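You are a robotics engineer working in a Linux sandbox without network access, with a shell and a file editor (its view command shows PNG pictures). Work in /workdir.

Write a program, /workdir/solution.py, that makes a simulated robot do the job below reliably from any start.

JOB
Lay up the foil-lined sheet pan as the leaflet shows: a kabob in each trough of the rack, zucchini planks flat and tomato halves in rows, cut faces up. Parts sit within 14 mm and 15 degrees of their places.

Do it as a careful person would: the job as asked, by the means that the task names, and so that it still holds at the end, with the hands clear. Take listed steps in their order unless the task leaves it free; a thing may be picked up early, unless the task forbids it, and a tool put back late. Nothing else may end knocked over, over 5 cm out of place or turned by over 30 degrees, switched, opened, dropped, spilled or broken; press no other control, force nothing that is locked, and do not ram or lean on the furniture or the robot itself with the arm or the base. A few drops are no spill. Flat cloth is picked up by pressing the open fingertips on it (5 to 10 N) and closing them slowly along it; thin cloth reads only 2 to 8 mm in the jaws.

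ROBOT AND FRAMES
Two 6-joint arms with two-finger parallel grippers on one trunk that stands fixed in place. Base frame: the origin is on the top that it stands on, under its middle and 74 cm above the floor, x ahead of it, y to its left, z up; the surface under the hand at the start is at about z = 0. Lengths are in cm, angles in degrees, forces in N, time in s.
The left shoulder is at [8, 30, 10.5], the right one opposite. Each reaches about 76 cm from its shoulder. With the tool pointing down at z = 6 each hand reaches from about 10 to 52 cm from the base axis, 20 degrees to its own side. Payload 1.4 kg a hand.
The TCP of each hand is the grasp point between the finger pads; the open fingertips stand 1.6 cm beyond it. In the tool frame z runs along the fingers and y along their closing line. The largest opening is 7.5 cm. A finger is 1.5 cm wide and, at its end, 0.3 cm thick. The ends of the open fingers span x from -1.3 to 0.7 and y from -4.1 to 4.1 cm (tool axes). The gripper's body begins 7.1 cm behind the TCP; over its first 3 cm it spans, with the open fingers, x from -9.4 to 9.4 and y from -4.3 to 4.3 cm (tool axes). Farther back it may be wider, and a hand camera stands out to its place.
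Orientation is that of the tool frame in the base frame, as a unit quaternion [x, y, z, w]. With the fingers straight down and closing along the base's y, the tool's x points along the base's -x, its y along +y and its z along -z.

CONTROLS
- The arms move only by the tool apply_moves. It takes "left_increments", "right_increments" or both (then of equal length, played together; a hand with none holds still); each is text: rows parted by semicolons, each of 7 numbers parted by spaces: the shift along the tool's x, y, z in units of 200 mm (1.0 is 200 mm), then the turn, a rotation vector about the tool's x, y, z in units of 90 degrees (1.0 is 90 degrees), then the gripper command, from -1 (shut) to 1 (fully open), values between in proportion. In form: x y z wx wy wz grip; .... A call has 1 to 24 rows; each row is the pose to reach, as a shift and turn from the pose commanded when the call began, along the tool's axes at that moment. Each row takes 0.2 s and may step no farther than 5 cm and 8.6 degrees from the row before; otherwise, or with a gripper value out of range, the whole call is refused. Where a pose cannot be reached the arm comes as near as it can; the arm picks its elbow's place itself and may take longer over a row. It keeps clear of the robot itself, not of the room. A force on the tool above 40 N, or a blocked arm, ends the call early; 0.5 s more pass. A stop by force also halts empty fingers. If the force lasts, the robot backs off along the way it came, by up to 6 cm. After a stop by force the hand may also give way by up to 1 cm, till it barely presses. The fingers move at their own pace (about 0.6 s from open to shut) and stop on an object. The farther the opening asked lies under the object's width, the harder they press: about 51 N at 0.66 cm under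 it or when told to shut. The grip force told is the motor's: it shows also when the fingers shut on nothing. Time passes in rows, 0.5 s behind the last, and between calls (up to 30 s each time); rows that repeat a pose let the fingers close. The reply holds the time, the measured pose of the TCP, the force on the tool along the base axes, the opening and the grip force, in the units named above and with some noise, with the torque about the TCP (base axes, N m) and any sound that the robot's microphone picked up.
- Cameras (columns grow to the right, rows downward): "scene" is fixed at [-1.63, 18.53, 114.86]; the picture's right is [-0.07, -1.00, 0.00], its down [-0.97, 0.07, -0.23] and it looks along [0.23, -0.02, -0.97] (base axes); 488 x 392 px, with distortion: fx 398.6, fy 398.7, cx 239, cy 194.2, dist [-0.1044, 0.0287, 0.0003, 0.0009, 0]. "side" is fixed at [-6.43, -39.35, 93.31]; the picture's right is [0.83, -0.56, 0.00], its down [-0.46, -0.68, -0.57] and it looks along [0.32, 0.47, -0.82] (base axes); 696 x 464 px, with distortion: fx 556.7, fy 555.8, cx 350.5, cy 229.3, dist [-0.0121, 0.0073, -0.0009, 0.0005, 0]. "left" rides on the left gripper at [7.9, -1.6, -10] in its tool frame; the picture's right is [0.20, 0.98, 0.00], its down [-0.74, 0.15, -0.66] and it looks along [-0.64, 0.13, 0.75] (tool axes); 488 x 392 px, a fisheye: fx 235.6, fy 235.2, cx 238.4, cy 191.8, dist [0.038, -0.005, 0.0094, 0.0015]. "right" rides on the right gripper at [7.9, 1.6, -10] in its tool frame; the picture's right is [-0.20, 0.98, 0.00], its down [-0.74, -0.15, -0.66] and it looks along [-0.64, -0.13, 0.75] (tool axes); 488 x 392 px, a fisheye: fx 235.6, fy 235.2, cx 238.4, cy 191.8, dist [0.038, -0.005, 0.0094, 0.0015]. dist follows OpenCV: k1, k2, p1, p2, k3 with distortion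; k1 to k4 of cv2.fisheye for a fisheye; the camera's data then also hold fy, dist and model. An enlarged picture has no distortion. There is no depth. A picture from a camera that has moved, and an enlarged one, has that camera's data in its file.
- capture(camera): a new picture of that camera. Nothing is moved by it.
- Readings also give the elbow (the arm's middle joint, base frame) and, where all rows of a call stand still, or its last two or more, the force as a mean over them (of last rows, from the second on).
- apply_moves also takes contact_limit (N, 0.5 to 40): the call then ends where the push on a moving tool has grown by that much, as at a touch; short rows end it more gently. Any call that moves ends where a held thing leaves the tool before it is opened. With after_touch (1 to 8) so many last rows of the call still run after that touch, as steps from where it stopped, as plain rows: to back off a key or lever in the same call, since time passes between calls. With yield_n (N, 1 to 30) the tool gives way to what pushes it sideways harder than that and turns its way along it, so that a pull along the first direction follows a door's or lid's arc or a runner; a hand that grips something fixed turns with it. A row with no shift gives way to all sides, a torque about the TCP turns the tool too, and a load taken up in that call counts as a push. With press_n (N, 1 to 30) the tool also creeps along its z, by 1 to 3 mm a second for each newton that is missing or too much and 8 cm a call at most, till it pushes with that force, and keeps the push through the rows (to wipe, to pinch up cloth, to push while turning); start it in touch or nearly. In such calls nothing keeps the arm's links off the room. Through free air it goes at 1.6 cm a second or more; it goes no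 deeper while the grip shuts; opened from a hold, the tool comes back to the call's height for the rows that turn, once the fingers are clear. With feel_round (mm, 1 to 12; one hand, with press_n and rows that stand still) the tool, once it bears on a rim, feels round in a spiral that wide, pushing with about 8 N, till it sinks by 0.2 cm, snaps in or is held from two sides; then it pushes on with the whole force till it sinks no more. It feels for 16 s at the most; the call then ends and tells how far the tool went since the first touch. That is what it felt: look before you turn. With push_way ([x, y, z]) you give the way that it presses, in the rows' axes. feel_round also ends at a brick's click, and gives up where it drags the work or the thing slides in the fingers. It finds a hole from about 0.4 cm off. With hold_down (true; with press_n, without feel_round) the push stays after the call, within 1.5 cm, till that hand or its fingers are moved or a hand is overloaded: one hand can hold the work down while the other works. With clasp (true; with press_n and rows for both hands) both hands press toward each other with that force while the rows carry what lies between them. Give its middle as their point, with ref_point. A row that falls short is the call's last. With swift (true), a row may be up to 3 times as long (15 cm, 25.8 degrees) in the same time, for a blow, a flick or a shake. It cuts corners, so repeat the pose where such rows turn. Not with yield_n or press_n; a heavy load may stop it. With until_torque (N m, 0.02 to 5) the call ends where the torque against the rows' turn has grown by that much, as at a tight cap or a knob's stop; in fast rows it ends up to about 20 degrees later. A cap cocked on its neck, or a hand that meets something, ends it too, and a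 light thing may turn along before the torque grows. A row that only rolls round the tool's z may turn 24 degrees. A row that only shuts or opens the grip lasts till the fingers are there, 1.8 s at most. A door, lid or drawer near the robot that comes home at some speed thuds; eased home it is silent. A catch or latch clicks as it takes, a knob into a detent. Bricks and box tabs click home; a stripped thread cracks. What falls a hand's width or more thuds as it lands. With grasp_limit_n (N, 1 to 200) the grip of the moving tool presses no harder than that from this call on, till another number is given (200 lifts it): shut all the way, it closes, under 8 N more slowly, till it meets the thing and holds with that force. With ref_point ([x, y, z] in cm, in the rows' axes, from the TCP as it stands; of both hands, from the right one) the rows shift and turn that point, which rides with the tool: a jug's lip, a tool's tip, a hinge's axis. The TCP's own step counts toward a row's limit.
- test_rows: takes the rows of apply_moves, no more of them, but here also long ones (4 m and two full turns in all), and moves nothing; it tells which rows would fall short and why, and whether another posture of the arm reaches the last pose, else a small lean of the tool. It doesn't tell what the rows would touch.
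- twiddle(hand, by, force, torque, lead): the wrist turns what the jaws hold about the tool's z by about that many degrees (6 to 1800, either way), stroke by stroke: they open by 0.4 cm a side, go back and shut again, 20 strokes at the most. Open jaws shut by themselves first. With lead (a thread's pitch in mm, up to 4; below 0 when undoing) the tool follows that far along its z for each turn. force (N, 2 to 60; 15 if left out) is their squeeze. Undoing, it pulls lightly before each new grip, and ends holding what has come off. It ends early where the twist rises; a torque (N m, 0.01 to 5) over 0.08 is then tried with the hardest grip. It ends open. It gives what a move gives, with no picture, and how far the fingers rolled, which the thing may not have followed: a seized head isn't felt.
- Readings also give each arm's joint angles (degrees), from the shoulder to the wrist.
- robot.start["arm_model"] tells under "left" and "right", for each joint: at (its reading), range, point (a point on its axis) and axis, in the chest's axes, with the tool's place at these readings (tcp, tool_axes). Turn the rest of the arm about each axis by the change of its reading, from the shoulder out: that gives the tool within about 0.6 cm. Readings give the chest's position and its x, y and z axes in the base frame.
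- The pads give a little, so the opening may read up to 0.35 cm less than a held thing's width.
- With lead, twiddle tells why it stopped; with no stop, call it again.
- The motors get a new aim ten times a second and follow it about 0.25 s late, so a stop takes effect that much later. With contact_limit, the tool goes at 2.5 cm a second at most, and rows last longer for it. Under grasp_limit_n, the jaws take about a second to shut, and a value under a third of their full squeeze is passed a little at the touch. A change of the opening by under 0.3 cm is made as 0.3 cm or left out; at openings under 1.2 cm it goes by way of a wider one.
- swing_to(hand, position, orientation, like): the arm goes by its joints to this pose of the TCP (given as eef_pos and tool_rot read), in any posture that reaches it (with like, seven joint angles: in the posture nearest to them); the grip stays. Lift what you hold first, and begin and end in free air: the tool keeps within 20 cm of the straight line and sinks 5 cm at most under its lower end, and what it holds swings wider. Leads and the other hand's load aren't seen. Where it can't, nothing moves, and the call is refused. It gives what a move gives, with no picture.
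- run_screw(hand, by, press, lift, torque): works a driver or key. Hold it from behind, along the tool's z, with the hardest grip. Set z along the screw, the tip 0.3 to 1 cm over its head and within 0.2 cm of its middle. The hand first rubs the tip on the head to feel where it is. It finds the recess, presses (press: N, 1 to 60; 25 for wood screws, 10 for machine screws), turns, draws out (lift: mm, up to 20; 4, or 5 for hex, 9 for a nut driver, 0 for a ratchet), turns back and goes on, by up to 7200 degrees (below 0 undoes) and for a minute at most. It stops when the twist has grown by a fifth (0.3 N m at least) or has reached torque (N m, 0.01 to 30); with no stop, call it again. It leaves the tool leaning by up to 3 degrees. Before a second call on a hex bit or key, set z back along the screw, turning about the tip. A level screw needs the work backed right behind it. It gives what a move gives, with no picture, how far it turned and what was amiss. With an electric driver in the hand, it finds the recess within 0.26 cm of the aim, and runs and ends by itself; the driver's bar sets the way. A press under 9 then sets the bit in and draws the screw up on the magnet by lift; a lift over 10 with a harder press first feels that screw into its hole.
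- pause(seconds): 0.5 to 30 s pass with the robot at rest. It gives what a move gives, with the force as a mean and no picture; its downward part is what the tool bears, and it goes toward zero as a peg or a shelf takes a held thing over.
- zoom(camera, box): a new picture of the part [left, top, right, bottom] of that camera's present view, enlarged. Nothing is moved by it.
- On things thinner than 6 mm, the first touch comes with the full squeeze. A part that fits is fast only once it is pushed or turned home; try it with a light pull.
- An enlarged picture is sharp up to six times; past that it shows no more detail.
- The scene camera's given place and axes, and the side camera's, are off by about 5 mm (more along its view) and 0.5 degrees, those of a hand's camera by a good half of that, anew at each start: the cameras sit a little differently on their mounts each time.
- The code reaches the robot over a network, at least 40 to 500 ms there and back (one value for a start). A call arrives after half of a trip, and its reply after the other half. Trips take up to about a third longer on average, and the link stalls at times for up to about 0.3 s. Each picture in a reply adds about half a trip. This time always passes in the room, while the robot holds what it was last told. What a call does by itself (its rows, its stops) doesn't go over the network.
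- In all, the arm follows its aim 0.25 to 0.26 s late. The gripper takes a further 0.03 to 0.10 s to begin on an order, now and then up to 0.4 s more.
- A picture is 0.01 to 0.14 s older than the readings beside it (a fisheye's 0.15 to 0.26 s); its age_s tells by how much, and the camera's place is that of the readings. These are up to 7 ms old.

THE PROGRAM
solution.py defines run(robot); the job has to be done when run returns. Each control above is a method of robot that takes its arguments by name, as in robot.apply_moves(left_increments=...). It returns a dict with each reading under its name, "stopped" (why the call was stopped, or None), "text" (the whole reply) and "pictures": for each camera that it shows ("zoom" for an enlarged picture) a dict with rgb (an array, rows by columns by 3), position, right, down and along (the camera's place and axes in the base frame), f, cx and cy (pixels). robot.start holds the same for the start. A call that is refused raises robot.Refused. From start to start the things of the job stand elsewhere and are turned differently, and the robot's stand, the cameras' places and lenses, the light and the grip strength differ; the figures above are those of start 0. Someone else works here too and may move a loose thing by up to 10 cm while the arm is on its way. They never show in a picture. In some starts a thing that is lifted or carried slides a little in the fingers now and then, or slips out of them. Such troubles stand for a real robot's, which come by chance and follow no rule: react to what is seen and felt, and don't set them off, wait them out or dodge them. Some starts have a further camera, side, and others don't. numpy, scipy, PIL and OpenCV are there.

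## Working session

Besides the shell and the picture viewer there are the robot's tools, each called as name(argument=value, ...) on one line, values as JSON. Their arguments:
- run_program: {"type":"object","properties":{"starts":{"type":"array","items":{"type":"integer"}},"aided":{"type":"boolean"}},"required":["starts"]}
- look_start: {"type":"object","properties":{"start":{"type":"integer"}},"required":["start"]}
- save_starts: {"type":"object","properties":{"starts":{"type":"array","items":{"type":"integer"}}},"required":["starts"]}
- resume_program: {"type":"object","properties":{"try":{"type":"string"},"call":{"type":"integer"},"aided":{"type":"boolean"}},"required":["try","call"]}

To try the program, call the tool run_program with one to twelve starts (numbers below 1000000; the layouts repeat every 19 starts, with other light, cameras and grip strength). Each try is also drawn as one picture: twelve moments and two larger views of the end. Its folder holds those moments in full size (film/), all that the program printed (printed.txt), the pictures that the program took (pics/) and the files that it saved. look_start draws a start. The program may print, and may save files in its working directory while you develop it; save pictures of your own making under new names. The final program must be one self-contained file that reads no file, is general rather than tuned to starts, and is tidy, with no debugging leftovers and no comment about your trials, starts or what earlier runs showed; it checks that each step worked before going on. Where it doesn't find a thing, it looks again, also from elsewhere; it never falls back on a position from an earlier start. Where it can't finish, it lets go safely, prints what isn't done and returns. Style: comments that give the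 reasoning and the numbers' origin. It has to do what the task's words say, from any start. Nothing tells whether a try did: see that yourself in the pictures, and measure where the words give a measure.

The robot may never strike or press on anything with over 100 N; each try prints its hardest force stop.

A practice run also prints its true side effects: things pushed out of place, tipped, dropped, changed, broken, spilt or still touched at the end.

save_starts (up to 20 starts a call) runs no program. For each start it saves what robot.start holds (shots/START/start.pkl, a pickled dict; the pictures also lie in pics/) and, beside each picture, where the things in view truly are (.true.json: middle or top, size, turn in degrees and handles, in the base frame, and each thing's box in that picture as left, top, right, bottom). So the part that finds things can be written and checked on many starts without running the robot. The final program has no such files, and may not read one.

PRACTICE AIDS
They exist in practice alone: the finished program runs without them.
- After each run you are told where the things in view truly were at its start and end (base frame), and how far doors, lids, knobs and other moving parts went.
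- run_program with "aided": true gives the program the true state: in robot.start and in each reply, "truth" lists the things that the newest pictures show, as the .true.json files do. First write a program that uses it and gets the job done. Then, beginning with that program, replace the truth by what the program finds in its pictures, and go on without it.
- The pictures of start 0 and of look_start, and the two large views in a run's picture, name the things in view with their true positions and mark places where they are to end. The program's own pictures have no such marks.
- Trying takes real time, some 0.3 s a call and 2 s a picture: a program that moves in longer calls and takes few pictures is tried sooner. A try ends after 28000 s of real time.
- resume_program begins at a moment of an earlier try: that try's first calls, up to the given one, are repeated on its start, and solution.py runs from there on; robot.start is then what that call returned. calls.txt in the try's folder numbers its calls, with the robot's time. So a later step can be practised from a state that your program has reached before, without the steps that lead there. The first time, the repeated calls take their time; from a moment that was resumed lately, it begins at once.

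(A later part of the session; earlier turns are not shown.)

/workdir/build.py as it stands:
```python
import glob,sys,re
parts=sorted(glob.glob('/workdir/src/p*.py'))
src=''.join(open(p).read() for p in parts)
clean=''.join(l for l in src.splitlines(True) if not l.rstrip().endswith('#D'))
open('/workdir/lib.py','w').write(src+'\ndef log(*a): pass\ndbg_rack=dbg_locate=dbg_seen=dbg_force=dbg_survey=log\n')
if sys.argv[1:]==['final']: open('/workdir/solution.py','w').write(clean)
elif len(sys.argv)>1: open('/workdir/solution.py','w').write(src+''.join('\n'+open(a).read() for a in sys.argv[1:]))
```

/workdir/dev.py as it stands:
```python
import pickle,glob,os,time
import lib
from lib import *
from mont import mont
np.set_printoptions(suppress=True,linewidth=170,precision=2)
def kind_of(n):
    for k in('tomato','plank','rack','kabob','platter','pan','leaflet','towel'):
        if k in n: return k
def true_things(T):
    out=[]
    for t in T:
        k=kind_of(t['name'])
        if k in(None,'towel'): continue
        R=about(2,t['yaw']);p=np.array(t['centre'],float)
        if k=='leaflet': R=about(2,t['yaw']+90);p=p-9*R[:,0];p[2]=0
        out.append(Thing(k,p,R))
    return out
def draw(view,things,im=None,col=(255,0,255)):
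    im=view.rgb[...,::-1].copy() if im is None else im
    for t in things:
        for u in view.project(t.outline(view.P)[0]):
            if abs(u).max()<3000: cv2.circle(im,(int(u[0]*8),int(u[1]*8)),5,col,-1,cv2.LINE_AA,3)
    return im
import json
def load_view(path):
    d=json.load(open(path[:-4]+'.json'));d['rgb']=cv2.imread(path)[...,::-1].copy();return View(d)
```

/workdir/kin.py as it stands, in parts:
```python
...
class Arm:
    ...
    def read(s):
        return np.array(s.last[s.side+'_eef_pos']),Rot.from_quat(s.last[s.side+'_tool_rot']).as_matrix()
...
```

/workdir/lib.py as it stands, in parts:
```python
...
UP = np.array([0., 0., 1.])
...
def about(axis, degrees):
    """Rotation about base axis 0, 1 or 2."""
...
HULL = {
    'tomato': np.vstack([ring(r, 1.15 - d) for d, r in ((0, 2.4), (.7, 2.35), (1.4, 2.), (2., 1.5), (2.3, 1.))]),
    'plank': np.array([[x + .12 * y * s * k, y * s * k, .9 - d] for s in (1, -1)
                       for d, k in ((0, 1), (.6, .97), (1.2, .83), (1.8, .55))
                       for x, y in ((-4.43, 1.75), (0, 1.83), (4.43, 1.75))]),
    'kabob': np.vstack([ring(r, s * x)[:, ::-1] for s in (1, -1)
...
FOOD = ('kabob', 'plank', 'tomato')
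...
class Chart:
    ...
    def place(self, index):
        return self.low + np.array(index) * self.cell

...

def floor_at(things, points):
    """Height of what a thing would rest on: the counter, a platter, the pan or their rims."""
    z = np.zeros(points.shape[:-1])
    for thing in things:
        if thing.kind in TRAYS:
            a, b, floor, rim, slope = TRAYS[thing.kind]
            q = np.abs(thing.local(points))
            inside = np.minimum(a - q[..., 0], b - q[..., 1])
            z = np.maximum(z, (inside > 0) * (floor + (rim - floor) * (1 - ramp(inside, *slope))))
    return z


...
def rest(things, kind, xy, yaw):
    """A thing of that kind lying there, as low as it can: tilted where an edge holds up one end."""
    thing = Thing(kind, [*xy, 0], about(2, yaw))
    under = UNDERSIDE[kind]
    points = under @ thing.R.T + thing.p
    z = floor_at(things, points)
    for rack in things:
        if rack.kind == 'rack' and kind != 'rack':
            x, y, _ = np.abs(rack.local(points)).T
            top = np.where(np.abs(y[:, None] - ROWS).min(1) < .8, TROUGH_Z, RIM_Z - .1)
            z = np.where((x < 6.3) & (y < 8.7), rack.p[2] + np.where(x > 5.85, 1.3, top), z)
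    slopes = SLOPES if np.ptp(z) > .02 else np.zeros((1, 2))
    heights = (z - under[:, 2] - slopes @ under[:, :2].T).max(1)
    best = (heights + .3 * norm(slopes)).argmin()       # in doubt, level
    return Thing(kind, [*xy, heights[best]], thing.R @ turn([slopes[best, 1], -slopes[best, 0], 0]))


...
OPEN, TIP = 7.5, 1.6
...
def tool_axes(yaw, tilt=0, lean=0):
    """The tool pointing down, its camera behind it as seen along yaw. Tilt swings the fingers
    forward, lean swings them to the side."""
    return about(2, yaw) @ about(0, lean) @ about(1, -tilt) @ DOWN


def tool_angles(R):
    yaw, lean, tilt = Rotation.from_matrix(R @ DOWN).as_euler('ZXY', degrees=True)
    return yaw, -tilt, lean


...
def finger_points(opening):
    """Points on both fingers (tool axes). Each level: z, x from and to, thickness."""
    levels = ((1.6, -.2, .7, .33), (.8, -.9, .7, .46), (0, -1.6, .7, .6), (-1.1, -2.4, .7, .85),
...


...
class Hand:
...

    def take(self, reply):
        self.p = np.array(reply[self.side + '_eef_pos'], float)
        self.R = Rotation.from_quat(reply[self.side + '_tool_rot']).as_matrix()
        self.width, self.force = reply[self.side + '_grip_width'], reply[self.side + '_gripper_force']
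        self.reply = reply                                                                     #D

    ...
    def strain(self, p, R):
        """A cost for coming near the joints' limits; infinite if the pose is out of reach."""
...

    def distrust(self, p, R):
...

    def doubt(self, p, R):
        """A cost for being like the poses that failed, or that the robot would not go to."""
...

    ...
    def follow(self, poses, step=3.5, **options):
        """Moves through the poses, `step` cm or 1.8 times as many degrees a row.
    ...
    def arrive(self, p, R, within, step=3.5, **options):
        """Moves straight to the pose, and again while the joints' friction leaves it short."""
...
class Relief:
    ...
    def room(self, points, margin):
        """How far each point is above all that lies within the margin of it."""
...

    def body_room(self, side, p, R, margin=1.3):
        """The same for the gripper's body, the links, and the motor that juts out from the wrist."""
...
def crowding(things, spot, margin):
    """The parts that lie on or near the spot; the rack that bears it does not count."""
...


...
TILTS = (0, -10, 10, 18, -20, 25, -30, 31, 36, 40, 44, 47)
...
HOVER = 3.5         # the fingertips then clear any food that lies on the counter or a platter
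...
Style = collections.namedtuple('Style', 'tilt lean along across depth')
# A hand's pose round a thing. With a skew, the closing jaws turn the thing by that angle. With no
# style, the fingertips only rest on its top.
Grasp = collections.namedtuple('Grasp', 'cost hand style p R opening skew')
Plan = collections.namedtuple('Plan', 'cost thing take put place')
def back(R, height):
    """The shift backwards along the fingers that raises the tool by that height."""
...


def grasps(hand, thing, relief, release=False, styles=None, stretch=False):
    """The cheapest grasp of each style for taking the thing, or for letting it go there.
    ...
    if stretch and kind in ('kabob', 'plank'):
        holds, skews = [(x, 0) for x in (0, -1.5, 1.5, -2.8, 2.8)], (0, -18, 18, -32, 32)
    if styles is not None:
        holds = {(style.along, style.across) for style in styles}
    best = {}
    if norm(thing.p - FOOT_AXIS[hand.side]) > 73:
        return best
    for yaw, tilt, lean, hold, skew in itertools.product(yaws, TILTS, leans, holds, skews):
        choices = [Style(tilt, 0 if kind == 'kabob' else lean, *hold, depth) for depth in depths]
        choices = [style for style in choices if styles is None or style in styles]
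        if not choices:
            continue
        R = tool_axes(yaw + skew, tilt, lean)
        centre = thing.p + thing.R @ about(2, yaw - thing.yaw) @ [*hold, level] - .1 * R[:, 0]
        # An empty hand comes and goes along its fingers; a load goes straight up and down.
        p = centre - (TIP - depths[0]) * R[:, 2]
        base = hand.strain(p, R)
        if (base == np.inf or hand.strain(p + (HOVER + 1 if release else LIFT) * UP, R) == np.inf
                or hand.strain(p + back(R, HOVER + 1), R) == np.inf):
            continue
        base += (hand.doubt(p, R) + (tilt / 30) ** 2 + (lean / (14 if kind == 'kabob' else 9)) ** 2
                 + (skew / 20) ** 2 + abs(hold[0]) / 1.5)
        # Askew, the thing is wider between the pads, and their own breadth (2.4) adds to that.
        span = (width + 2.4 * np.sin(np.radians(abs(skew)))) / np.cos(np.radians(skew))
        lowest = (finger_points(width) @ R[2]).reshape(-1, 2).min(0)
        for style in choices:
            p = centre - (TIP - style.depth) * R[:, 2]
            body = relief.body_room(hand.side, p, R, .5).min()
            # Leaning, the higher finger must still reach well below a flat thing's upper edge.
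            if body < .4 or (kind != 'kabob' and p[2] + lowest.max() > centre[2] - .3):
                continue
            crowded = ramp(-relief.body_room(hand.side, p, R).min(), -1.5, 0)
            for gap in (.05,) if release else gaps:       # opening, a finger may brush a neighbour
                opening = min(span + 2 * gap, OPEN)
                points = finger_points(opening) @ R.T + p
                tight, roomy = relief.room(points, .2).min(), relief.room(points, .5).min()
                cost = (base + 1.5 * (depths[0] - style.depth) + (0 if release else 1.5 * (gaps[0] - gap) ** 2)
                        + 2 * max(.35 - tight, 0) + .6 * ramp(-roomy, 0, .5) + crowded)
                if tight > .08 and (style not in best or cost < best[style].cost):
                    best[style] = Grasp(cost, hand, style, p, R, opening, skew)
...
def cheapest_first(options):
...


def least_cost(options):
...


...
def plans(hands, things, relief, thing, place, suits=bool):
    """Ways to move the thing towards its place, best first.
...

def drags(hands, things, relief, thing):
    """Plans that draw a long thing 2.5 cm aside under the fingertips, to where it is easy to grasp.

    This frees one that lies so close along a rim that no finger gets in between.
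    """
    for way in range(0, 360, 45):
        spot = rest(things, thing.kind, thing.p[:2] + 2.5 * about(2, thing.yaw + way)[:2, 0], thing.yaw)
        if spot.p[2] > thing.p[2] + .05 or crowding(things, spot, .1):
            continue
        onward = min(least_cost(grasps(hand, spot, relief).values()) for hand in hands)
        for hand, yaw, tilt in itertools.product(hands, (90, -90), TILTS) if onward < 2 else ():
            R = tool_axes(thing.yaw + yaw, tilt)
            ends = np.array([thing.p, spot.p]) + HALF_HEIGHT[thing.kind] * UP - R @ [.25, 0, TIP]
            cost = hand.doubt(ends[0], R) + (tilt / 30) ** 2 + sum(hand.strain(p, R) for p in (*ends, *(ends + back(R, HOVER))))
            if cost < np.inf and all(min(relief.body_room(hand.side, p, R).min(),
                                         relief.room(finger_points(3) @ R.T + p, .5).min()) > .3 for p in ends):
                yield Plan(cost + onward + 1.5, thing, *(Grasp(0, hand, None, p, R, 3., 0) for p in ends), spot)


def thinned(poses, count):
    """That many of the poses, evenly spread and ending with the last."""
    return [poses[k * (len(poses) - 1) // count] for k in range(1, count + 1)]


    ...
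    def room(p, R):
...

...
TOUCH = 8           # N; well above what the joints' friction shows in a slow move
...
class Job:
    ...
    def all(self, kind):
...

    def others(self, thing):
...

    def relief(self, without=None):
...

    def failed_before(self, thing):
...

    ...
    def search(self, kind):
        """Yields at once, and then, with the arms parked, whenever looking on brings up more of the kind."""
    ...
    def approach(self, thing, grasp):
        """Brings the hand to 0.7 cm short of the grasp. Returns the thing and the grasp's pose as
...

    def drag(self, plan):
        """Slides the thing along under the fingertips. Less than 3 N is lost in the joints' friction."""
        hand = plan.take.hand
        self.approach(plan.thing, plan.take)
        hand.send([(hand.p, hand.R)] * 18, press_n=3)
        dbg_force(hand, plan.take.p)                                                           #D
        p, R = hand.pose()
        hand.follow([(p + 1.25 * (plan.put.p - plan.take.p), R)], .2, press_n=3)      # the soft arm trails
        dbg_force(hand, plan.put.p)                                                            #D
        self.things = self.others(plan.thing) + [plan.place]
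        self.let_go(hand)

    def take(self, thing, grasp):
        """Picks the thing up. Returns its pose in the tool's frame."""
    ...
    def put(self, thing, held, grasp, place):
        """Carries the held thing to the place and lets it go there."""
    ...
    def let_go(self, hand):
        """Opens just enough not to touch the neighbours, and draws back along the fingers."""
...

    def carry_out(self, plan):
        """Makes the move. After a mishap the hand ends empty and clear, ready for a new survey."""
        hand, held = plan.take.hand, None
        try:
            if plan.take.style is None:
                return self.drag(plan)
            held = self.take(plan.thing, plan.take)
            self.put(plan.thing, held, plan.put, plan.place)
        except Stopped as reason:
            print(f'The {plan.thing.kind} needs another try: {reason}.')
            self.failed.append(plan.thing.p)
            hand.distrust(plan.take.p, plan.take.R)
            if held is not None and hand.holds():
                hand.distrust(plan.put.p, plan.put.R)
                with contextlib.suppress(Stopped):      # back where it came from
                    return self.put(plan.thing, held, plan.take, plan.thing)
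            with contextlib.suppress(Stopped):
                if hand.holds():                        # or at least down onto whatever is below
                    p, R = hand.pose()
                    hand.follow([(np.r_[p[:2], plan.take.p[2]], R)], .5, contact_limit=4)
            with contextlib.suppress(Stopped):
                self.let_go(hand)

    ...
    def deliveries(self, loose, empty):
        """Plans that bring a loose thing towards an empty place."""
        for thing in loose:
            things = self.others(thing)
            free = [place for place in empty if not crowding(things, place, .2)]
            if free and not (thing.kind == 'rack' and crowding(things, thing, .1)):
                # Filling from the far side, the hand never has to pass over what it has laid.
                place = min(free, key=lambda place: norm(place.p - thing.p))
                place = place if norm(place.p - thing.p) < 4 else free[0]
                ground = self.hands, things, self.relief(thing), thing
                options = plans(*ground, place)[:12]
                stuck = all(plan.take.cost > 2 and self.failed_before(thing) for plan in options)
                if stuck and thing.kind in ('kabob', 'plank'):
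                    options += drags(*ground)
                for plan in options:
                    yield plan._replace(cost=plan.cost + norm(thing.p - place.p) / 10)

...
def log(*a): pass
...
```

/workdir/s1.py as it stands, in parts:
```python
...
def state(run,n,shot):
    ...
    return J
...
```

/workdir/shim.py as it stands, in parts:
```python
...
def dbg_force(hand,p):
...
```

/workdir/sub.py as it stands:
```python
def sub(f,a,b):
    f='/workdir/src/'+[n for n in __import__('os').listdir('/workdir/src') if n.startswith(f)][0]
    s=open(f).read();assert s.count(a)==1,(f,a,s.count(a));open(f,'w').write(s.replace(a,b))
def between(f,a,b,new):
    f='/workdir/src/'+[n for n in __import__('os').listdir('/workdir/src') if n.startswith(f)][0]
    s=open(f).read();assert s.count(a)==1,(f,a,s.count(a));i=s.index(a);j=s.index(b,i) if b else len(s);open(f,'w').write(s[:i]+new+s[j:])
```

```bash
cd /workdir; python3 - <<'E'
import cv2,numpy as np,glob
ims=[cv2.imread(f'runs/061_start55/{n}') for n in('342_seen.jpg','367_seen.jpg')]
ims=[cv2.resize(i,None,fx=1.5,fy=1.5) for i in ims]
cv2.imwrite('/tmp/m.png',np.hstack(ims))
E
for r in 054_start70 056_start243 056_start256; do grep -B1 -A0 "None lean" runs/$r/log.txt | grep MOVE | cut -c1-120; done; grep -h "MOVE" runs/0[45]*/log.txt runs/06*/log.txt | grep -v "skew 0" | wc -l
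```

```text
1188  38 MOVE plank [23.95 12.77  0.9 ] 89.34 -> [21.45 12.8   0.9 ] left None lean 0.0 skew 0 3.0 0 0
1237  59 MOVE plank [23.98 12.84  0.9 ] 89.7 -> [21.48 12.86  0.9 ] left None lean 0.0 skew 0 3.0 0 0
1286  80 MOVE plank [24.01 12.83  0.9 ] 89.88 -> [21.51 12.83  0.9 ] left None lean 0.0 skew 0 3.0 0 0
1334 101 MOVE plank [23.77 12.84  0.9 ] 89.71 -> [21.27 12.86  0.9 ] left None lean 0.0 skew 0 3.0 0 0
1383 122 MOVE plank [23.8  12.83  0.9 ] 89.33 -> [21.3  12.86  0.9 ] left None lean 0.0 skew 0 3.0 0 0
1432 143 MOVE plank [23.94 12.79  0.9 ] 89.56 -> [21.44 12.8   0.9 ] left None lean 0.0 skew 0 3.0 0 0
1480 164 MOVE plank [23.99 12.79  0.9 ] 89.88 -> [21.49 12.8   0.9 ] left None lean 0.0 skew 0 3.0 0 0
1531 186 MOVE plank [23.96 12.8   0.9 ] 89.33 -> [21.46 12.83  0.9 ] left None lean 0.0 skew 0 3.0 0 0
1641 878 MOVE plank [30.28 -6.35  0.9 ] 92.8 -> [27.78 -6.48  0.9 ] right None lean 0.0 skew 0 3.0 0 0
1691 899 MOVE plank [30.31 -6.34  0.9 ] 93.0 -> [27.81 -6.47  0.9 ] right None lean 0.0 skew 0 3.0 0 0
1743 922 MOVE plank [30.24 -6.3   0.9 ] 94.44 -> [27.75 -6.5   0.9 ] right None lean 0.0 skew 0 3.0 0 0
1794 943 MOVE plank [30.26 -6.31  0.9 ] 94.18 -> [27.76 -6.49  0.9 ] right None lean 0.0 skew 0 3.0 0 0
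1846 964 MOVE plank [30.26 -6.35  0.9 ] 93.45 -> [27.76 -6.51  0.9 ] right None lean 0.0 skew 0 3.0 0 0
1896 985 MOVE plank [30.3  -6.33  0.9 ] 93.04 -> [27.8  -6.46  0.9 ] right None lean 0.0 skew 0 3.0 0 0
1944 1006 MOVE plank [30.22 -6.28  0.9 ] 93.95 -> [27.73 -6.45  0.9 ] right None lean 0.0 skew 0 3.0 0 0
1994 1028 MOVE plank [30.31 -6.44  2.11] 85.91 -> [27.82 -6.27  0.9 ] right None lean 0.0 skew 0 3.0 0 0
2044 1049 MOVE plank [30.33 -6.24  1.84] 87.12 -> [27.83 -6.12  0.9 ] right None lean 0.0 skew 0 3.0 0 0
2094 1070 MOVE plank [30.31 -6.25  1.84] 87.1 -> [27.81 -6.12  0.9 ] right None lean 0.0 skew 0 3.0 0 0
2144 1091 MOVE plank [30.35 -6.22  1.84] 87.07 -> [27.85 -6.09  0.9 ] right None lean 0.0 skew 0 3.0 0 0
2196 1112 MOVE plank [30.34 -6.22  1.84] 86.99 -> [27.84 -6.09  0.9 ] right None lean 0.0 skew 0 3.0 0 0
2296 1160 MOVE plank [30.3  -6.22  1.84] 86.71 -> [27.81 -6.07  0.9 ] right None lean 0.0 skew 0 3.0 0 0
2348 1182 MOVE plank [30.28 -6.24  1.84] 86.55 -> [27.78 -6.09  0.9 ] right None lean 0.0 skew 0 3.0 0 0
2400 1203 MOVE plank [30.28 -6.23  1.84] 86.63 -> [27.78 -6.08  0.9 ] right None lean 0.0 skew 0 3.0 0 0
2452 1224 MOVE plank [30.26 -6.23  1.84] 86.29 -> [27.77 -6.07  0.9 ] right None lean 0.0 skew 0 3.0 0 0
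2503 1245 MOVE plank [30.24 -6.19  1.84] 86.17 -> [27.74 -6.02  0.9 ] right None lean 0.0 skew 0 3.0 0 0
2599 1292 MOVE plank [44.05 -4.68  1.3 ] 89.54 -> [44.03 -7.18  1.3 ] right None lean 0.0 skew 0 3.0 0 0
2642 1313 MOVE plank [29.99 -6.09  1.74] 87.82 -> [27.49 -6.    0.9 ] right None lean 0.0 skew 0 3.0 0 0
2696 1334 MOVE plank [30.03 -6.09  1.73] 87.76 -> [27.53 -5.99  0.9 ] right None lean 0.0 skew 0 3.0 0 0
2750 1355 MOVE plank [30.02 -6.08  1.73] 87.42 -> [27.52 -5.97  0.9 ] right None lean 0.0 skew 0 3.0 0 0
2802 1376 MOVE plank [30.05 -6.08  1.76] 86.12 -> [27.56 -5.91  0.9 ] right None lean 0.0 skew 0 3.0 0 0
2857 1397 MOVE plank [30.09 -6.04  1.8 ] 85.9 -> [27.59 -5.86  0.9 ] right None lean 0.0 skew 0 3.0 0 0
2911 1418 MOVE plank [30.03 -6.05  1.76] 86.26 -> [27.54 -5.88  0.9 ] right None lean 0.0 skew 0 3.0 0 0
2965 1439 MOVE plank [44.05 -5.08  1.3 ] 89.41 -> [44.02 -7.58  1.3 ] right None lean 0.0 skew 0 3.0 0 0
3011 1462 MOVE plank [44.04 -5.39  1.3 ] 89.36 -> [44.01 -7.89  1.3 ] right None lean 0.0 skew 0 3.0 0 0
3410 1678 MOVE plank [29.98 -6.09  1.76] 84.2 -> [27.49 -5.83  0.9 ] right None lean 0.0 skew 0 3.0 0 0
3613 1778 MOVE plank [44.06 -5.83  1.3 ] 89.36 -> [44.03 -8.33  1.3 ] right None lean 0.0 skew 0 3.0 0 0
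3656 1799 MOVE plank [30.14 -6.08  1.82] 84.81 -> [27.65 -5.86  0.9 ] right None lean 0.0 skew 0 3.0 0 0
2324 1449 MOVE plank [21.21 -4.38  0.9 ] 89.03 -> [21.17 -6.88  0.9 ] right None lean 0.0 skew 0 3.0 0 0
2364 1470 MOVE plank [21.14 -5.17  0.9 ] 89.16 -> [21.1  -7.67  0.9 ] right None lean 0.0 skew 0 3.0 0 0
2410 1491 MOVE plank [21.09 -6.6   0.9 ] 90.27 -> [21.11 -9.1   0.9 ] right None lean 0.0 skew 0 3.0 0 0
2455 1512 MOVE plank [21.06 -7.85  0.9 ] 89.8 -> [ 21.05 -10.35   0.9 ] right None lean 0.0 skew 0 3.0 0 0
2501 1533 MOVE plank [21.45 -8.91  0.9 ] 91.48 -> [ 19.73 -10.72   0.9 ] right None lean 0.0 skew 0 3.0 0 0
2547 1554 MOVE plank [ 19.9  -10.35   0.9 ] 96.98 -> [ 18.36 -12.32   0.9 ] left None lean 0.0 skew 0 3.0 0 0
2748 1658 MOVE plank [ 18.21 -12.61   0.9 ] 97.44 -> [ 16.69 -14.59   0.9 ] right None lean 0.0 skew 0 3.0 0 0
2818 1693 MOVE plank [ 16.85 -14.45   0.9 ] 92.86 -> [ 15.   -12.77   0.9 ] right None lean 0.0 skew 0 3.0 0 0
2888 1729 MOVE plank [ 14.82 -12.49   0.9 ] 92.66 -> [ 12.97 -10.81   0.9 ] right None lean 0.0 skew 0 3.0 0 0
2957 1764 MOVE plank [ 12.73 -10.63   0.9 ] 92.9 -> [ 11.05 -12.48   0.9 ] right None lean 0.0 skew 0 3.0 0 0
20
```

View /tmp/m.png

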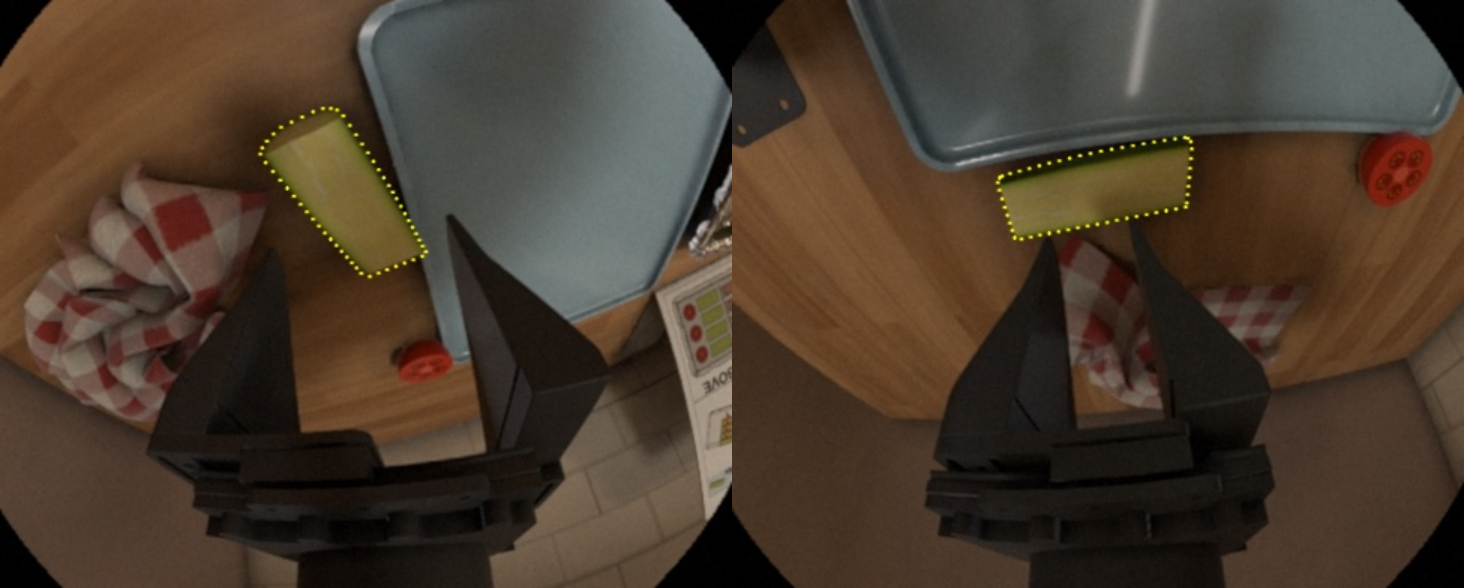

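```bash
cd /workdir; cat > s6.py <<'E'
import glob,re,collections
S=collections.defaultdict(list)
for f in sorted(glob.glob('runs/*/log.txt')):
    if int(f[5:8])<25: continue
    L=open(f).read().split('\n');idx=[i for i,l in enumerate(L) if ' MOVE ' in l]+[len(L)]
    for a,b in zip(idx,idx[1:]):
        m=re.search(r'MOVE (\w+) .*(left|right) \[(.*?)\] lean (\S+) skew (\S+)',L[a])
        if not m: continue
        st=[float(x) for x in m[3].split()]
        if len(st)!=5: continue
        body=L[a:b];shut=[i for i,l in enumerate(body) if ' shut ' in l]
        if not shut: continue
        after=body[shut[0]:]
        seen=sum('  seen' in l for l in after)
        lost=any('left the tool' in l for l in after)
        out='ok' if seen>=2 and not lost else 'lift' if seen==0 else 'carry'
        S[m[1],abs(round(float(m[4]))) if m[1]!='kabob' else abs(round(float(m[4])))//15*15,abs(st[2]) if m[1]!='rack' else 0,st[4],abs(float(m[5]))].append(out)
print('kind lean along depth skew')
for k in sorted(S): print(k,dict(collections.Counter(S[k])))
E
python3 s6.py
```

```text
kind lean along depth skew
('kabob', 0, 0.0, 0.3, 0.0) {'ok': 1}
('kabob', 0, 0.0, 0.6, 0.0) {'ok': 6}
('kabob', 0, 0.0, 0.9, 0.0) {'ok': 260, 'carry': 6, 'lift': 5}
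('kabob', 15, 0.0, 0.3, 0.0) {'ok': 2}
('kabob', 15, 0.0, 0.3, 18.0) {'ok': 3}
('kabob', 15, 0.0, 0.6, 0.0) {'ok': 7}
('kabob', 15, 0.0, 0.6, 18.0) {'ok': 2}
('plank', 0, 0.0, 0.5, 0.0) {'ok': 10, 'lift': 1}
('plank', 0, 0.0, 0.75, 0.0) {'ok': 11}
('plank', 0, 0.0, 1.0, 0.0) {'ok': 214, 'lift': 5, 'carry': 3}
('plank', 0, 0.0, 1.0, 18.0) {'ok': 2}
('plank', 0, 2.8, 1.0, 32.0) {'carry': 1}
('plank', 7, 0.0, 0.5, 0.0) {'ok': 1}
('plank', 7, 0.0, 0.5, 18.0) {'lift': 9}
('plank', 7, 0.0, 0.75, 0.0) {'lift': 3, 'ok': 3}
('plank', 7, 0.0, 0.75, 18.0) {'ok': 2}
('plank', 7, 0.0, 1.0, 0.0) {'ok': 3}
('plank', 7, 1.5, 0.75, 18.0) {'ok': 2, 'lift': 1}
('rack', 0, 0, 0.7, 0.0) {'ok': 8}
('rack', 0, 0, 1.0, 0.0) {'ok': 55, 'lift': 1}
('tomato', 0, 0.0, 0.9, 0.0) {'ok': 2}
('tomato', 0, 0.0, 1.2, 0.0) {'ok': 166, 'lift': 2}
```

```bash
cd /workdir; cat > /tmp/e.py <<'E'
import sys;sys.path.insert(0,'/workdir')
from sub import *
sub('p5','p[2] + lowest.max() > centre[2] - .3)','p[2] + lowest.max() > centre[2] - .42)')
sub('p3','''def floor_at(things, points):
    """Height of what a thing would rest on: the counter, a platter, the pan or their rims."""''','''def floor_at(things, points, inset=0.):
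    """Height of what a thing would rest on: the counter, a platter, the pan or their rims (less the inset)."""''')
sub('p3','(inside > 0) * (floor','(inside > inset) * (floor')
sub('p3','''    z = floor_at(things, points)
    for rack in things:''','''    z = floor_at(things, points, .4)                    # what overlaps a rim by less is more likely beside it
    for rack in things:''')
between('p5','def drags(','def thinned(','''def nudges(hands, things, relief, thing):
    """Plans that push a long thing 2.5 cm with the closed fingertips, to where it is easy to grasp.

    This frees one that lies so close along a rim that no finger gets in between. It is pushed at
    an end, straight or slantwise, or at its side: low down, or else just under its top.
    """
    size, opening = HULL[thing.kind].max(0), .4
    for way in range(0, 360, 45):
        push = about(2, thing.yaw + way)[:, 0]
        spot = rest(things, thing.kind, (thing.p + 2.5 * push)[:2], thing.yaw)
        if spot.p[2] > thing.p[2] + .05 or crowding(things, spot, .1):
            continue
        onward = min(least_cost(grasps(hand, spot, relief).values()) for hand in hands)
        face = way if way % 90 == 0 else 180 * round(way / 180)
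        behind = thing.p - (size[face // 90 % 2] + 1.3) * about(2, thing.yaw + face)[:, 0]
        for hand, yaw, tilt, z in itertools.product(hands, (90, -90), TILTS, (-.4, size[2] - .45)) if onward < 2 else ():
            R = tool_axes(thing.yaw + face + yaw, tilt)
            path = behind + z * UP + np.outer(np.linspace(0, 3.5, 4), push) - R @ [.25, 0, TIP]
            cost = (onward + 2 + z + (tilt / 30) ** 2 + hand.doubt(path[0], R)
                    + max(hand.strain(p, R) for p in (*path, *(path + back(R, HOVER)))))
            if cost < np.inf and all(relief.body_room(hand.side, p, R).min() > .3
                                     and relief.room(finger_points(opening) @ R.T + p, .2).min() > .08 for p in path):
                yield Plan(cost, thing, *(Grasp(0, hand, None, p, R, opening, 0) for p in path[[0, -1]]), spot)


''')
sub('p5','''# A hand's pose round a thing. With a skew, the closing jaws turn the thing by that angle. With no
# style, the fingertips only rest on its top.''','''# A hand's pose round a thing. With a skew, the closing jaws turn the thing by that angle. With no
# style, the closed fingertips stand beside it, to push it.''')
between('p6','    def drag(self, plan):','    def take(self','''    def nudge(self, plan):
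        """Pushes the thing along with the fingertips. Should it jam, they stop before they dent it."""
        hand = plan.take.hand
        _, p, R = self.approach(plan.thing, plan.take)
        hand.arrive(p, R, .12, .5, contact_limit=TOUCH)
        dbg_force(hand, p)                                                                     #D
        hand.follow([(p + plan.put.p - plan.take.p, R)], .3, contact_limit=5)
        dbg_force(hand, plan.put.p)                                                            #D
        self.things = self.others(plan.thing) + [plan.place]
        self.let_go(hand)

''')
sub('p6','return self.drag(plan)','return self.nudge(plan)')
sub('p6','options += drags(*ground)','options += nudges(*ground)')
E
python3 /tmp/e.py; python3 build.py shim.py; cat > s7.py <<'E'
from s1 import *
for run,n in(('061_start55',338),('061_start55',364),('061_start36',313),('061_start36',339),('061_start74',312),('061_start93',314),('061_start93',342),('061_start17',416)):
    J=state(run,n,17)
    J.things=[rest(J.things,t.kind,t.p[:2],t.yaw) if t.kind in FOOD else t for t in J.things]
    empty,loose=J.state('plank');t=loose[0];print(run,n,t.p,round(t.yaw))
    g=J.hands,J.others(t),J.relief(t),t
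    for p in plans(*g,empty[0])[:3]: print('   ',round(p.cost,2),round(p.take.cost,2),np.array(p.take.style),p.take.skew,p.take.opening,p.place.p)
    for p in cheapest_first(nudges(*g))[:3]: print('    N',round(p.cost,2),p.take.p,p.put.p-p.take.p,np.array(tool_angles(p.take.R)))
E
time python3 s7.py
```

```text
061_start55 338 [ 22.93 -46.97   0.9 ] 12
    5.14 4.16 [0.   7.   0.   0.   0.75] -32 7.5 [19.88 -6.33  1.3 ]
    5.36 4.27 [10.    7.    0.    0.    0.75] -32 7.5 [19.88 -6.33  1.3 ]
    5.72 4.63 [-10.     7.     0.     0.     0.75] -32 7.5 [19.88 -6.33  1.3 ]
    N 1.96 [ 17.06 -47.93   2.1 ] [ 2.93 -1.91  0.  ] [-78.16  18.     0.  ]
    N 2.31 [ 17.02 -47.74   2.06] [ 2.93 -1.91  0.  ] [-78.16  25.     0.  ]
    N 2.55 [ 28.73 -45.72   2.12] [-1.91 -2.93  0.  ] [-78.16  10.     0.  ]
061_start55 364 [ 22.94 -46.94   0.9 ] 4
    4.59 2.86 [18.   7.   0.   0.   0.5] -18 6.670217500640564 [19.89 -6.3   1.3 ]
    5.34 3.29 [25.   7.   0.   0.   0.5] -18 6.670217500640564 [19.89 -6.3   1.3 ]
    6.18 3.76 [31.   7.   0.   0.   0.5] -18 6.670217500640564 [19.89 -6.3   1.3 ]
    N 1.96 [ 16.99 -47.11   2.1 ] [ 2.65 -2.29  0.  ] [-85.9  18.    0. ]
    N 2.31 [ 16.98 -46.92   2.06] [ 2.65 -2.29  0.  ] [-85.9  25.    0. ]
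    N 2.62 [ 28.86 -46.48   2.12] [-2.29 -2.65  0.  ] [-85.9  10.    0. ]
061_start36 313 [ 22.08 -46.69   0.9 ] 11
    3.2 2.22 [0.   7.   0.   0.   0.75] -18 6.670217500640564 [19.22 -5.38  1.3 ]
    3.48 2.39 [10.    7.    0.    0.    0.75] -18 6.670217500640564 [19.22 -5.38  1.3 ]
    3.55 2.46 [-10.     7.     0.     0.     0.75] -18 6.670217500640564 [19.22 -5.38  1.3 ]
    N 2.2 [ 16.19 -47.56   2.1 ] [ 2.9  -1.96  0.  ] [-79.08  18.     0.  ]
    N 3.05 [ 27.9  -45.53   2.12] [-1.96 -2.9   0.  ] [-79.08  10.     0.  ]
    N 3.05 [ 16.19 -47.56   2.95] [ 2.9  -1.96  0.  ] [-79.08  18.     0.  ]
061_start36 339 [ 22.09 -46.72   0.9 ] 9
    3.19 2.21 [0.   7.   0.   0.   0.75] -18 6.670217500640564 [19.23 -5.38  1.3 ]
    3.54 2.45 [-10.     7.     0.     0.     0.75] -18 6.670217500640564 [19.23 -5.38  1.3 ]
    3.57 2.48 [10.    7.    0.    0.    0.75] -18 6.670217500640564 [19.23 -5.38  1.3 ]
    N 2.2 [ 16.18 -47.43   2.1 ] [ 2.84 -2.04  0.  ] [-80.71  18.     0.  ]
    N 2.62 [ 27.95 -45.73   2.12] [-2.04 -2.84  0.  ] [-80.71  10.     0.  ]
    N 2.87 [ 27.91 -45.51   2.1 ] [-2.04 -2.84  0.  ] [-80.71  18.     0.  ]
061_start74 312 [ 23.18 -46.51   0.9 ] 11
    4.86 2.74 [18.   7.   0.   0.   0.5] -18 6.670217500640564 [20.62 -5.23  1.3 ]
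    5.63 4.18 [0.   7.   0.   0.   0.75] -32 7.5 [20.62 -5.23  1.3 ]
    5.65 3.09 [25.   7.   0.   0.   0.5] -18 6.670217500640564 [20.62 -5.23  1.3 ]
    N 2.2 [ 17.29 -47.35   2.1 ] [ 2.89 -1.98  0.  ] [-79.38  18.     0.  ]
    N 2.55 [ 17.26 -47.16   2.06] [ 2.89 -1.98  0.  ] [-79.38  25.     0.  ]
    N 2.62 [ 29.01 -45.38   2.12] [-1.98 -2.89  0.  ] [-79.38  10.     0.  ]
061_start93 314 [ 22.9  -47.67   0.9 ] 11
    2.76 2.01 [0.  0.  0.  0.  0.5] -18 6.670217500640564 [20.16 -6.2   1.3 ]
    2.85 1.87 [0.   7.   0.   0.   0.75] -18 6.670217500640564 [20.16 -6.2   1.3 ]
    3.13 2.27 [-10.    0.    0.    0.    0.5] -18 6.670217500640564 [20.16 -6.2   1.3 ]
    N 2.4 [ 17.03 -48.56   2.1 ] [ 2.9  -1.95  0.  ] [-78.93  18.     0.  ]
    N 2.74 [ 16.99 -48.37   2.06] [ 2.9  -1.95  0.  ] [-78.93  25.     0.  ]
    N 2.91 [ 28.73 -46.5    2.97] [-1.95 -2.9   0.  ] [-78.93  10.     0.  ]
061_start93 342 [ 22.84 -47.7    0.9 ] 5
    2.88 1.9 [0.   7.   0.   0.   0.75] -18 6.670217500640564 [20.17 -6.2   1.3 ]
    3.23 2.14 [-10.     7.     0.     0.     0.75] -18 6.670217500640564 [20.17 -6.2   1.3 ]
    3.33 2.24 [10.    7.    0.    0.    0.75] -18 6.670217500640564 [20.17 -6.2   1.3 ]
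    N 2.2 [ 16.9  -47.93   2.1 ] [ 2.67 -2.26  0.  ] [-85.3  18.    0. ]
    N 2.55 [ 16.88 -47.74   2.06] [ 2.67 -2.26  0.  ] [-85.3  25.    0. ]
    N 2.68 [ 28.74 -46.96   2.1 ] [-2.26 -2.67  0.  ] [-85.3  18.    0. ]
061_start17 416 [ 23.08 -49.46   0.9 ] 10
    4.32 2.61 [18.   7.   0.   0.   0.5] -18 6.670217500640564 [20.55 -7.79  1.3 ]
    4.87 3.16 [18.  -7.   0.   0.   0.5] 18 6.670217500640564 [20.55 -7.79  1.3 ]
    5.19 3.14 [25.   7.   0.   0.   0.5] -18 6.670217500640564 [20.55 -7.79  1.3 ]
    N 1.96 [ 28.87 -48.13   2.1 ] [-1.98 -2.88  0.  ] [-79.53  18.     0.  ]
    N 2.16 [ 17.19 -50.29   2.1 ] [ 2.88 -1.98  0.  ] [-79.53  18.     0.  ]
    N 2.29 [ 28.84 -47.94   2.06] [-1.98 -2.88  0.  ] [-79.53  25.     0.  ]
real	1m0.743s
user	1m0.592s
sys	0m0.288s
```

```bash
cd /workdir; cat > /tmp/e.py <<'E'
import sys;sys.path.insert(0,'/workdir')
from sub import *
sub('p5','''        choices = [Style(tilt, 0 if kind == 'kabob' else lean, *hold, depth) for depth in depths]
''','''        # Leaning, the higher finger must still reach well past the widest part of a flat thing.
        choices = [Style(tilt, 0 if kind == 'kabob' else lean, *hold, depth) for depth in depths
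                   if kind == 'kabob' or depth - width / 2 * np.sin(np.radians(abs(lean))) > .35]
''')
sub('p5','''        lowest = (finger_points(width) @ R[2]).reshape(-1, 2).min(0)
''','')
between('p5','            body = relief.body_room(hand.side, p, R, .5).min()','            crowded = ','''            if relief.body_room(hand.side, p, R, .5).min() < .4:
                continue
''')
sub('p6','''                stuck = all(plan.take.cost > 2 and self.failed_before(thing) for plan in options)
                if stuck and thing.kind in ('kabob', 'plank'):
''','''                if thing.kind in ('kabob', 'plank') and all(plan.take.cost > 2 for plan in options):
''')
sub('p6','''        self.things = self.others(plan.thing) + [plan.place]
        self.let_go(hand)

    def take(''','''        hand.distrust(plan.take.p, plan.take.R)         # if it did not help, another push is tried next
        self.things = self.others(plan.thing) + [plan.place]
        self.let_go(hand)

    def take(''')
E
python3 /tmp/e.py; python3 build.py shim.py; sed -n 325,340p runs/061_start55/calls.txt; time python3 c6.py $(seq 0 8) > /tmp/a.txt & cd /workdir; python3 c6.py $(seq 9 18) > /tmp/b.txt; wait; cat /tmp/a.txt /tmp/b.txt
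```

```text
325 669.2 s apply_moves
326 671.0 s apply_moves
327 677.1 s apply_moves
328 682.7 s apply_moves
329 683.9 s apply_moves
330 685.1 s apply_moves
331 685.4 s zoom
332 685.8 s zoom
333 686.2 s zoom
334 686.6 s zoom
335 687.1 s zoom
336 687.5 s zoom
337 688.3 s zoom
338 697.2 s test_rows
339 698.4 s apply_moves
340 704.4 s apply_moves
== 0
12 moves The pan is laid up as the leaflet shows.
== 1
12 moves The pan is laid up as the leaflet shows.
== 2
kabob [47.3 42.7]  l [0.  0.  0.  0.  0.9] [0.  0.  5.1 0.  0. ]  10.4
kabob [40.6 59. ]  l [0.  0.  0.  0.  0.9] [0.  0.  5.1 0.  0. ]  10.3
kabob [60.  34.3]  l [31.   0.   0.   0.   0.9] [-8.   18.    4.64  3.42  1.43]  9.9
kabob [68.8 40.6]  l [0.  0.  0.  0.  0.3] [-33.     0.     3.7    7.89   0.9 ]  4.4
tomato [ 66.3 -26.8]  r [36.   0.   0.   0.   1.2] [0.   0.   6.6  1.44 1.44]  2.6
12 moves The pan is laid up as the leaflet shows.
== 3
12 moves The pan is laid up as the leaflet shows.
== 4
12 moves The pan is laid up as the leaflet shows.
== 5
plank [ 16.2 -28.3] RELAY [ 17.06 -30.65] r None [0.  0.  0.4 0.  0. ]  3.3
tomato [ 65.5 -31. ]  r [31.   0.   0.   0.   1.2] [0.   0.   6.6  1.36 1.07]  2.4
13 moves The pan is laid up as the leaflet shows.
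== 6
kabob [61.6 33.5]  l [0.  0.  0.  0.  0.6] [15.    0.    5.1   1.85  0.45]  1.1
12 moves The pan is laid up as the leaflet shows.
== 7
kabob [45.4 50.2]  l [10.   0.   0.   0.   0.9] [0.   0.   5.1  0.11 0.29]  8.5
kabob [57.8 54. ]  l [0.  0.  0.  0.  0.6] [15.    0.    5.1   2.11  0.45]  8.3
kabob [41.7 65.7] RELAY [43.24 67.67] l None [0.  0.  0.4 0.  0. ]  5.6
kabob [50.7 68.2]  l [-10.    0.    0.    0.    0.6] [15.    0.    5.1   2.17  0.56]  2.6
plank [49.3 -8.4] RELAY [21.5 12.5] r [10.  0.  0.  0.  1.] [0.   0.   4.9  0.35 0.11]  3.1
14 moves The pan is laid up as the leaflet shows.
== 8
kabob [52.8 68.3]  l [36.   0.   0.   0.   0.9] [0.   0.   5.1  1.44 1.98]  6.6
kabob [60.9 51.5]  l [0.  0.  0.  0.  0.6] [22.    0.    3.7   4.    0.45]  6.1
plank [ 41.4 -32.3]  r [18.  0.  0.  0.  1.] [0.   0.   4.3  1.69 0.6 ]  1.8
tomato [60.7 -8.5]  r [36.   0.   0.   0.   1.2] [0.   0.   6.6  1.44 1.44]  2.9
12 moves The pan is laid up as the leaflet shows.
== 9
12 moves The pan is laid up as the leaflet shows.
== 10
12 moves The pan is laid up as the leaflet shows.
== 11
12 moves The pan is laid up as the leaflet shows.
== 12
kabob [61.6 50.8]  l [-20.    0.    0.    0.    0.6] [-15.     0.     5.1    2.79   0.89]  2.6
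plank [ 41.2 -14.4] RELAY [24.   7.5] r [0. 0. 0. 0. 1.] [0.  0.  5.7 0.  0. ]  2.8
13 moves The pan is laid up as the leaflet shows.
== 13
kabob [61.5 52.1]  l [36.   0.   0.   0.   0.9] [0.   0.   5.1  1.44 1.8 ]  0.9
12 moves The pan is laid up as the leaflet shows.
== 14
kabob [63.1 39.7]  l [25.   0.   0.   0.   0.6] [ -8.   -18.     6.04   3.38   1.14]  5.3
tomato [ 62.9 -20.8]  r [31.   0.   0.   0.   1.2] [0.   0.   6.6  1.07 1.07]  2.8
12 moves The pan is laid up as the leaflet shows.
== 15
plank [ 61.6 -32.1] RELAY [16.5 10. ] r [-20.   0.   0.   0.   1.] [  0.   -18.     6.67   1.81   0.44]  4.6
13 moves The pan is laid up as the leaflet shows.
== 16
kabob [58.7 38.8]  l [-10.    0.    0.    0.    0.6] [-15.     0.     5.1    2.04   0.56]  3.6
tomato [ 67.7 -19.5]  r [40.   0.   0.   0.   1.2] [0.   0.   6.6  1.85 1.78]  2.5
12 moves The pan is laid up as the leaflet shows.
== 17
plank [ 22.8 -47.6]  r [0.   0.   0.   0.   0.75] [0.   0.   4.3  1.65 0.5 ]  1.3
12 moves The pan is laid up as the leaflet shows.
== 18
12 moves The pan is laid up as the leaflet shows.
real	5m45.079s
user	5m40.053s
sys	0m0.826s
```

```bash
cd /workdir; cat > /tmp/e.py <<'E'
import sys;sys.path.insert(0,'/workdir')
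from sub import *
sub('p6','''                if thing.kind in ('kabob', 'plank') and all(plan.take.cost > 2 for plan in options):
''','''                # A plank slips from an awkward grip. A kabob seldom does, and it may roll when pushed.
                pushable = thing.kind == 'plank' or thing.kind == 'kabob' and (self.failed_before(thing) or not options)
                if pushable and all(plan.take.cost > 2 for plan in options):
''')
E
python3 /tmp/e.py; python3 build.py shim.py
```

```text
(no output)
```

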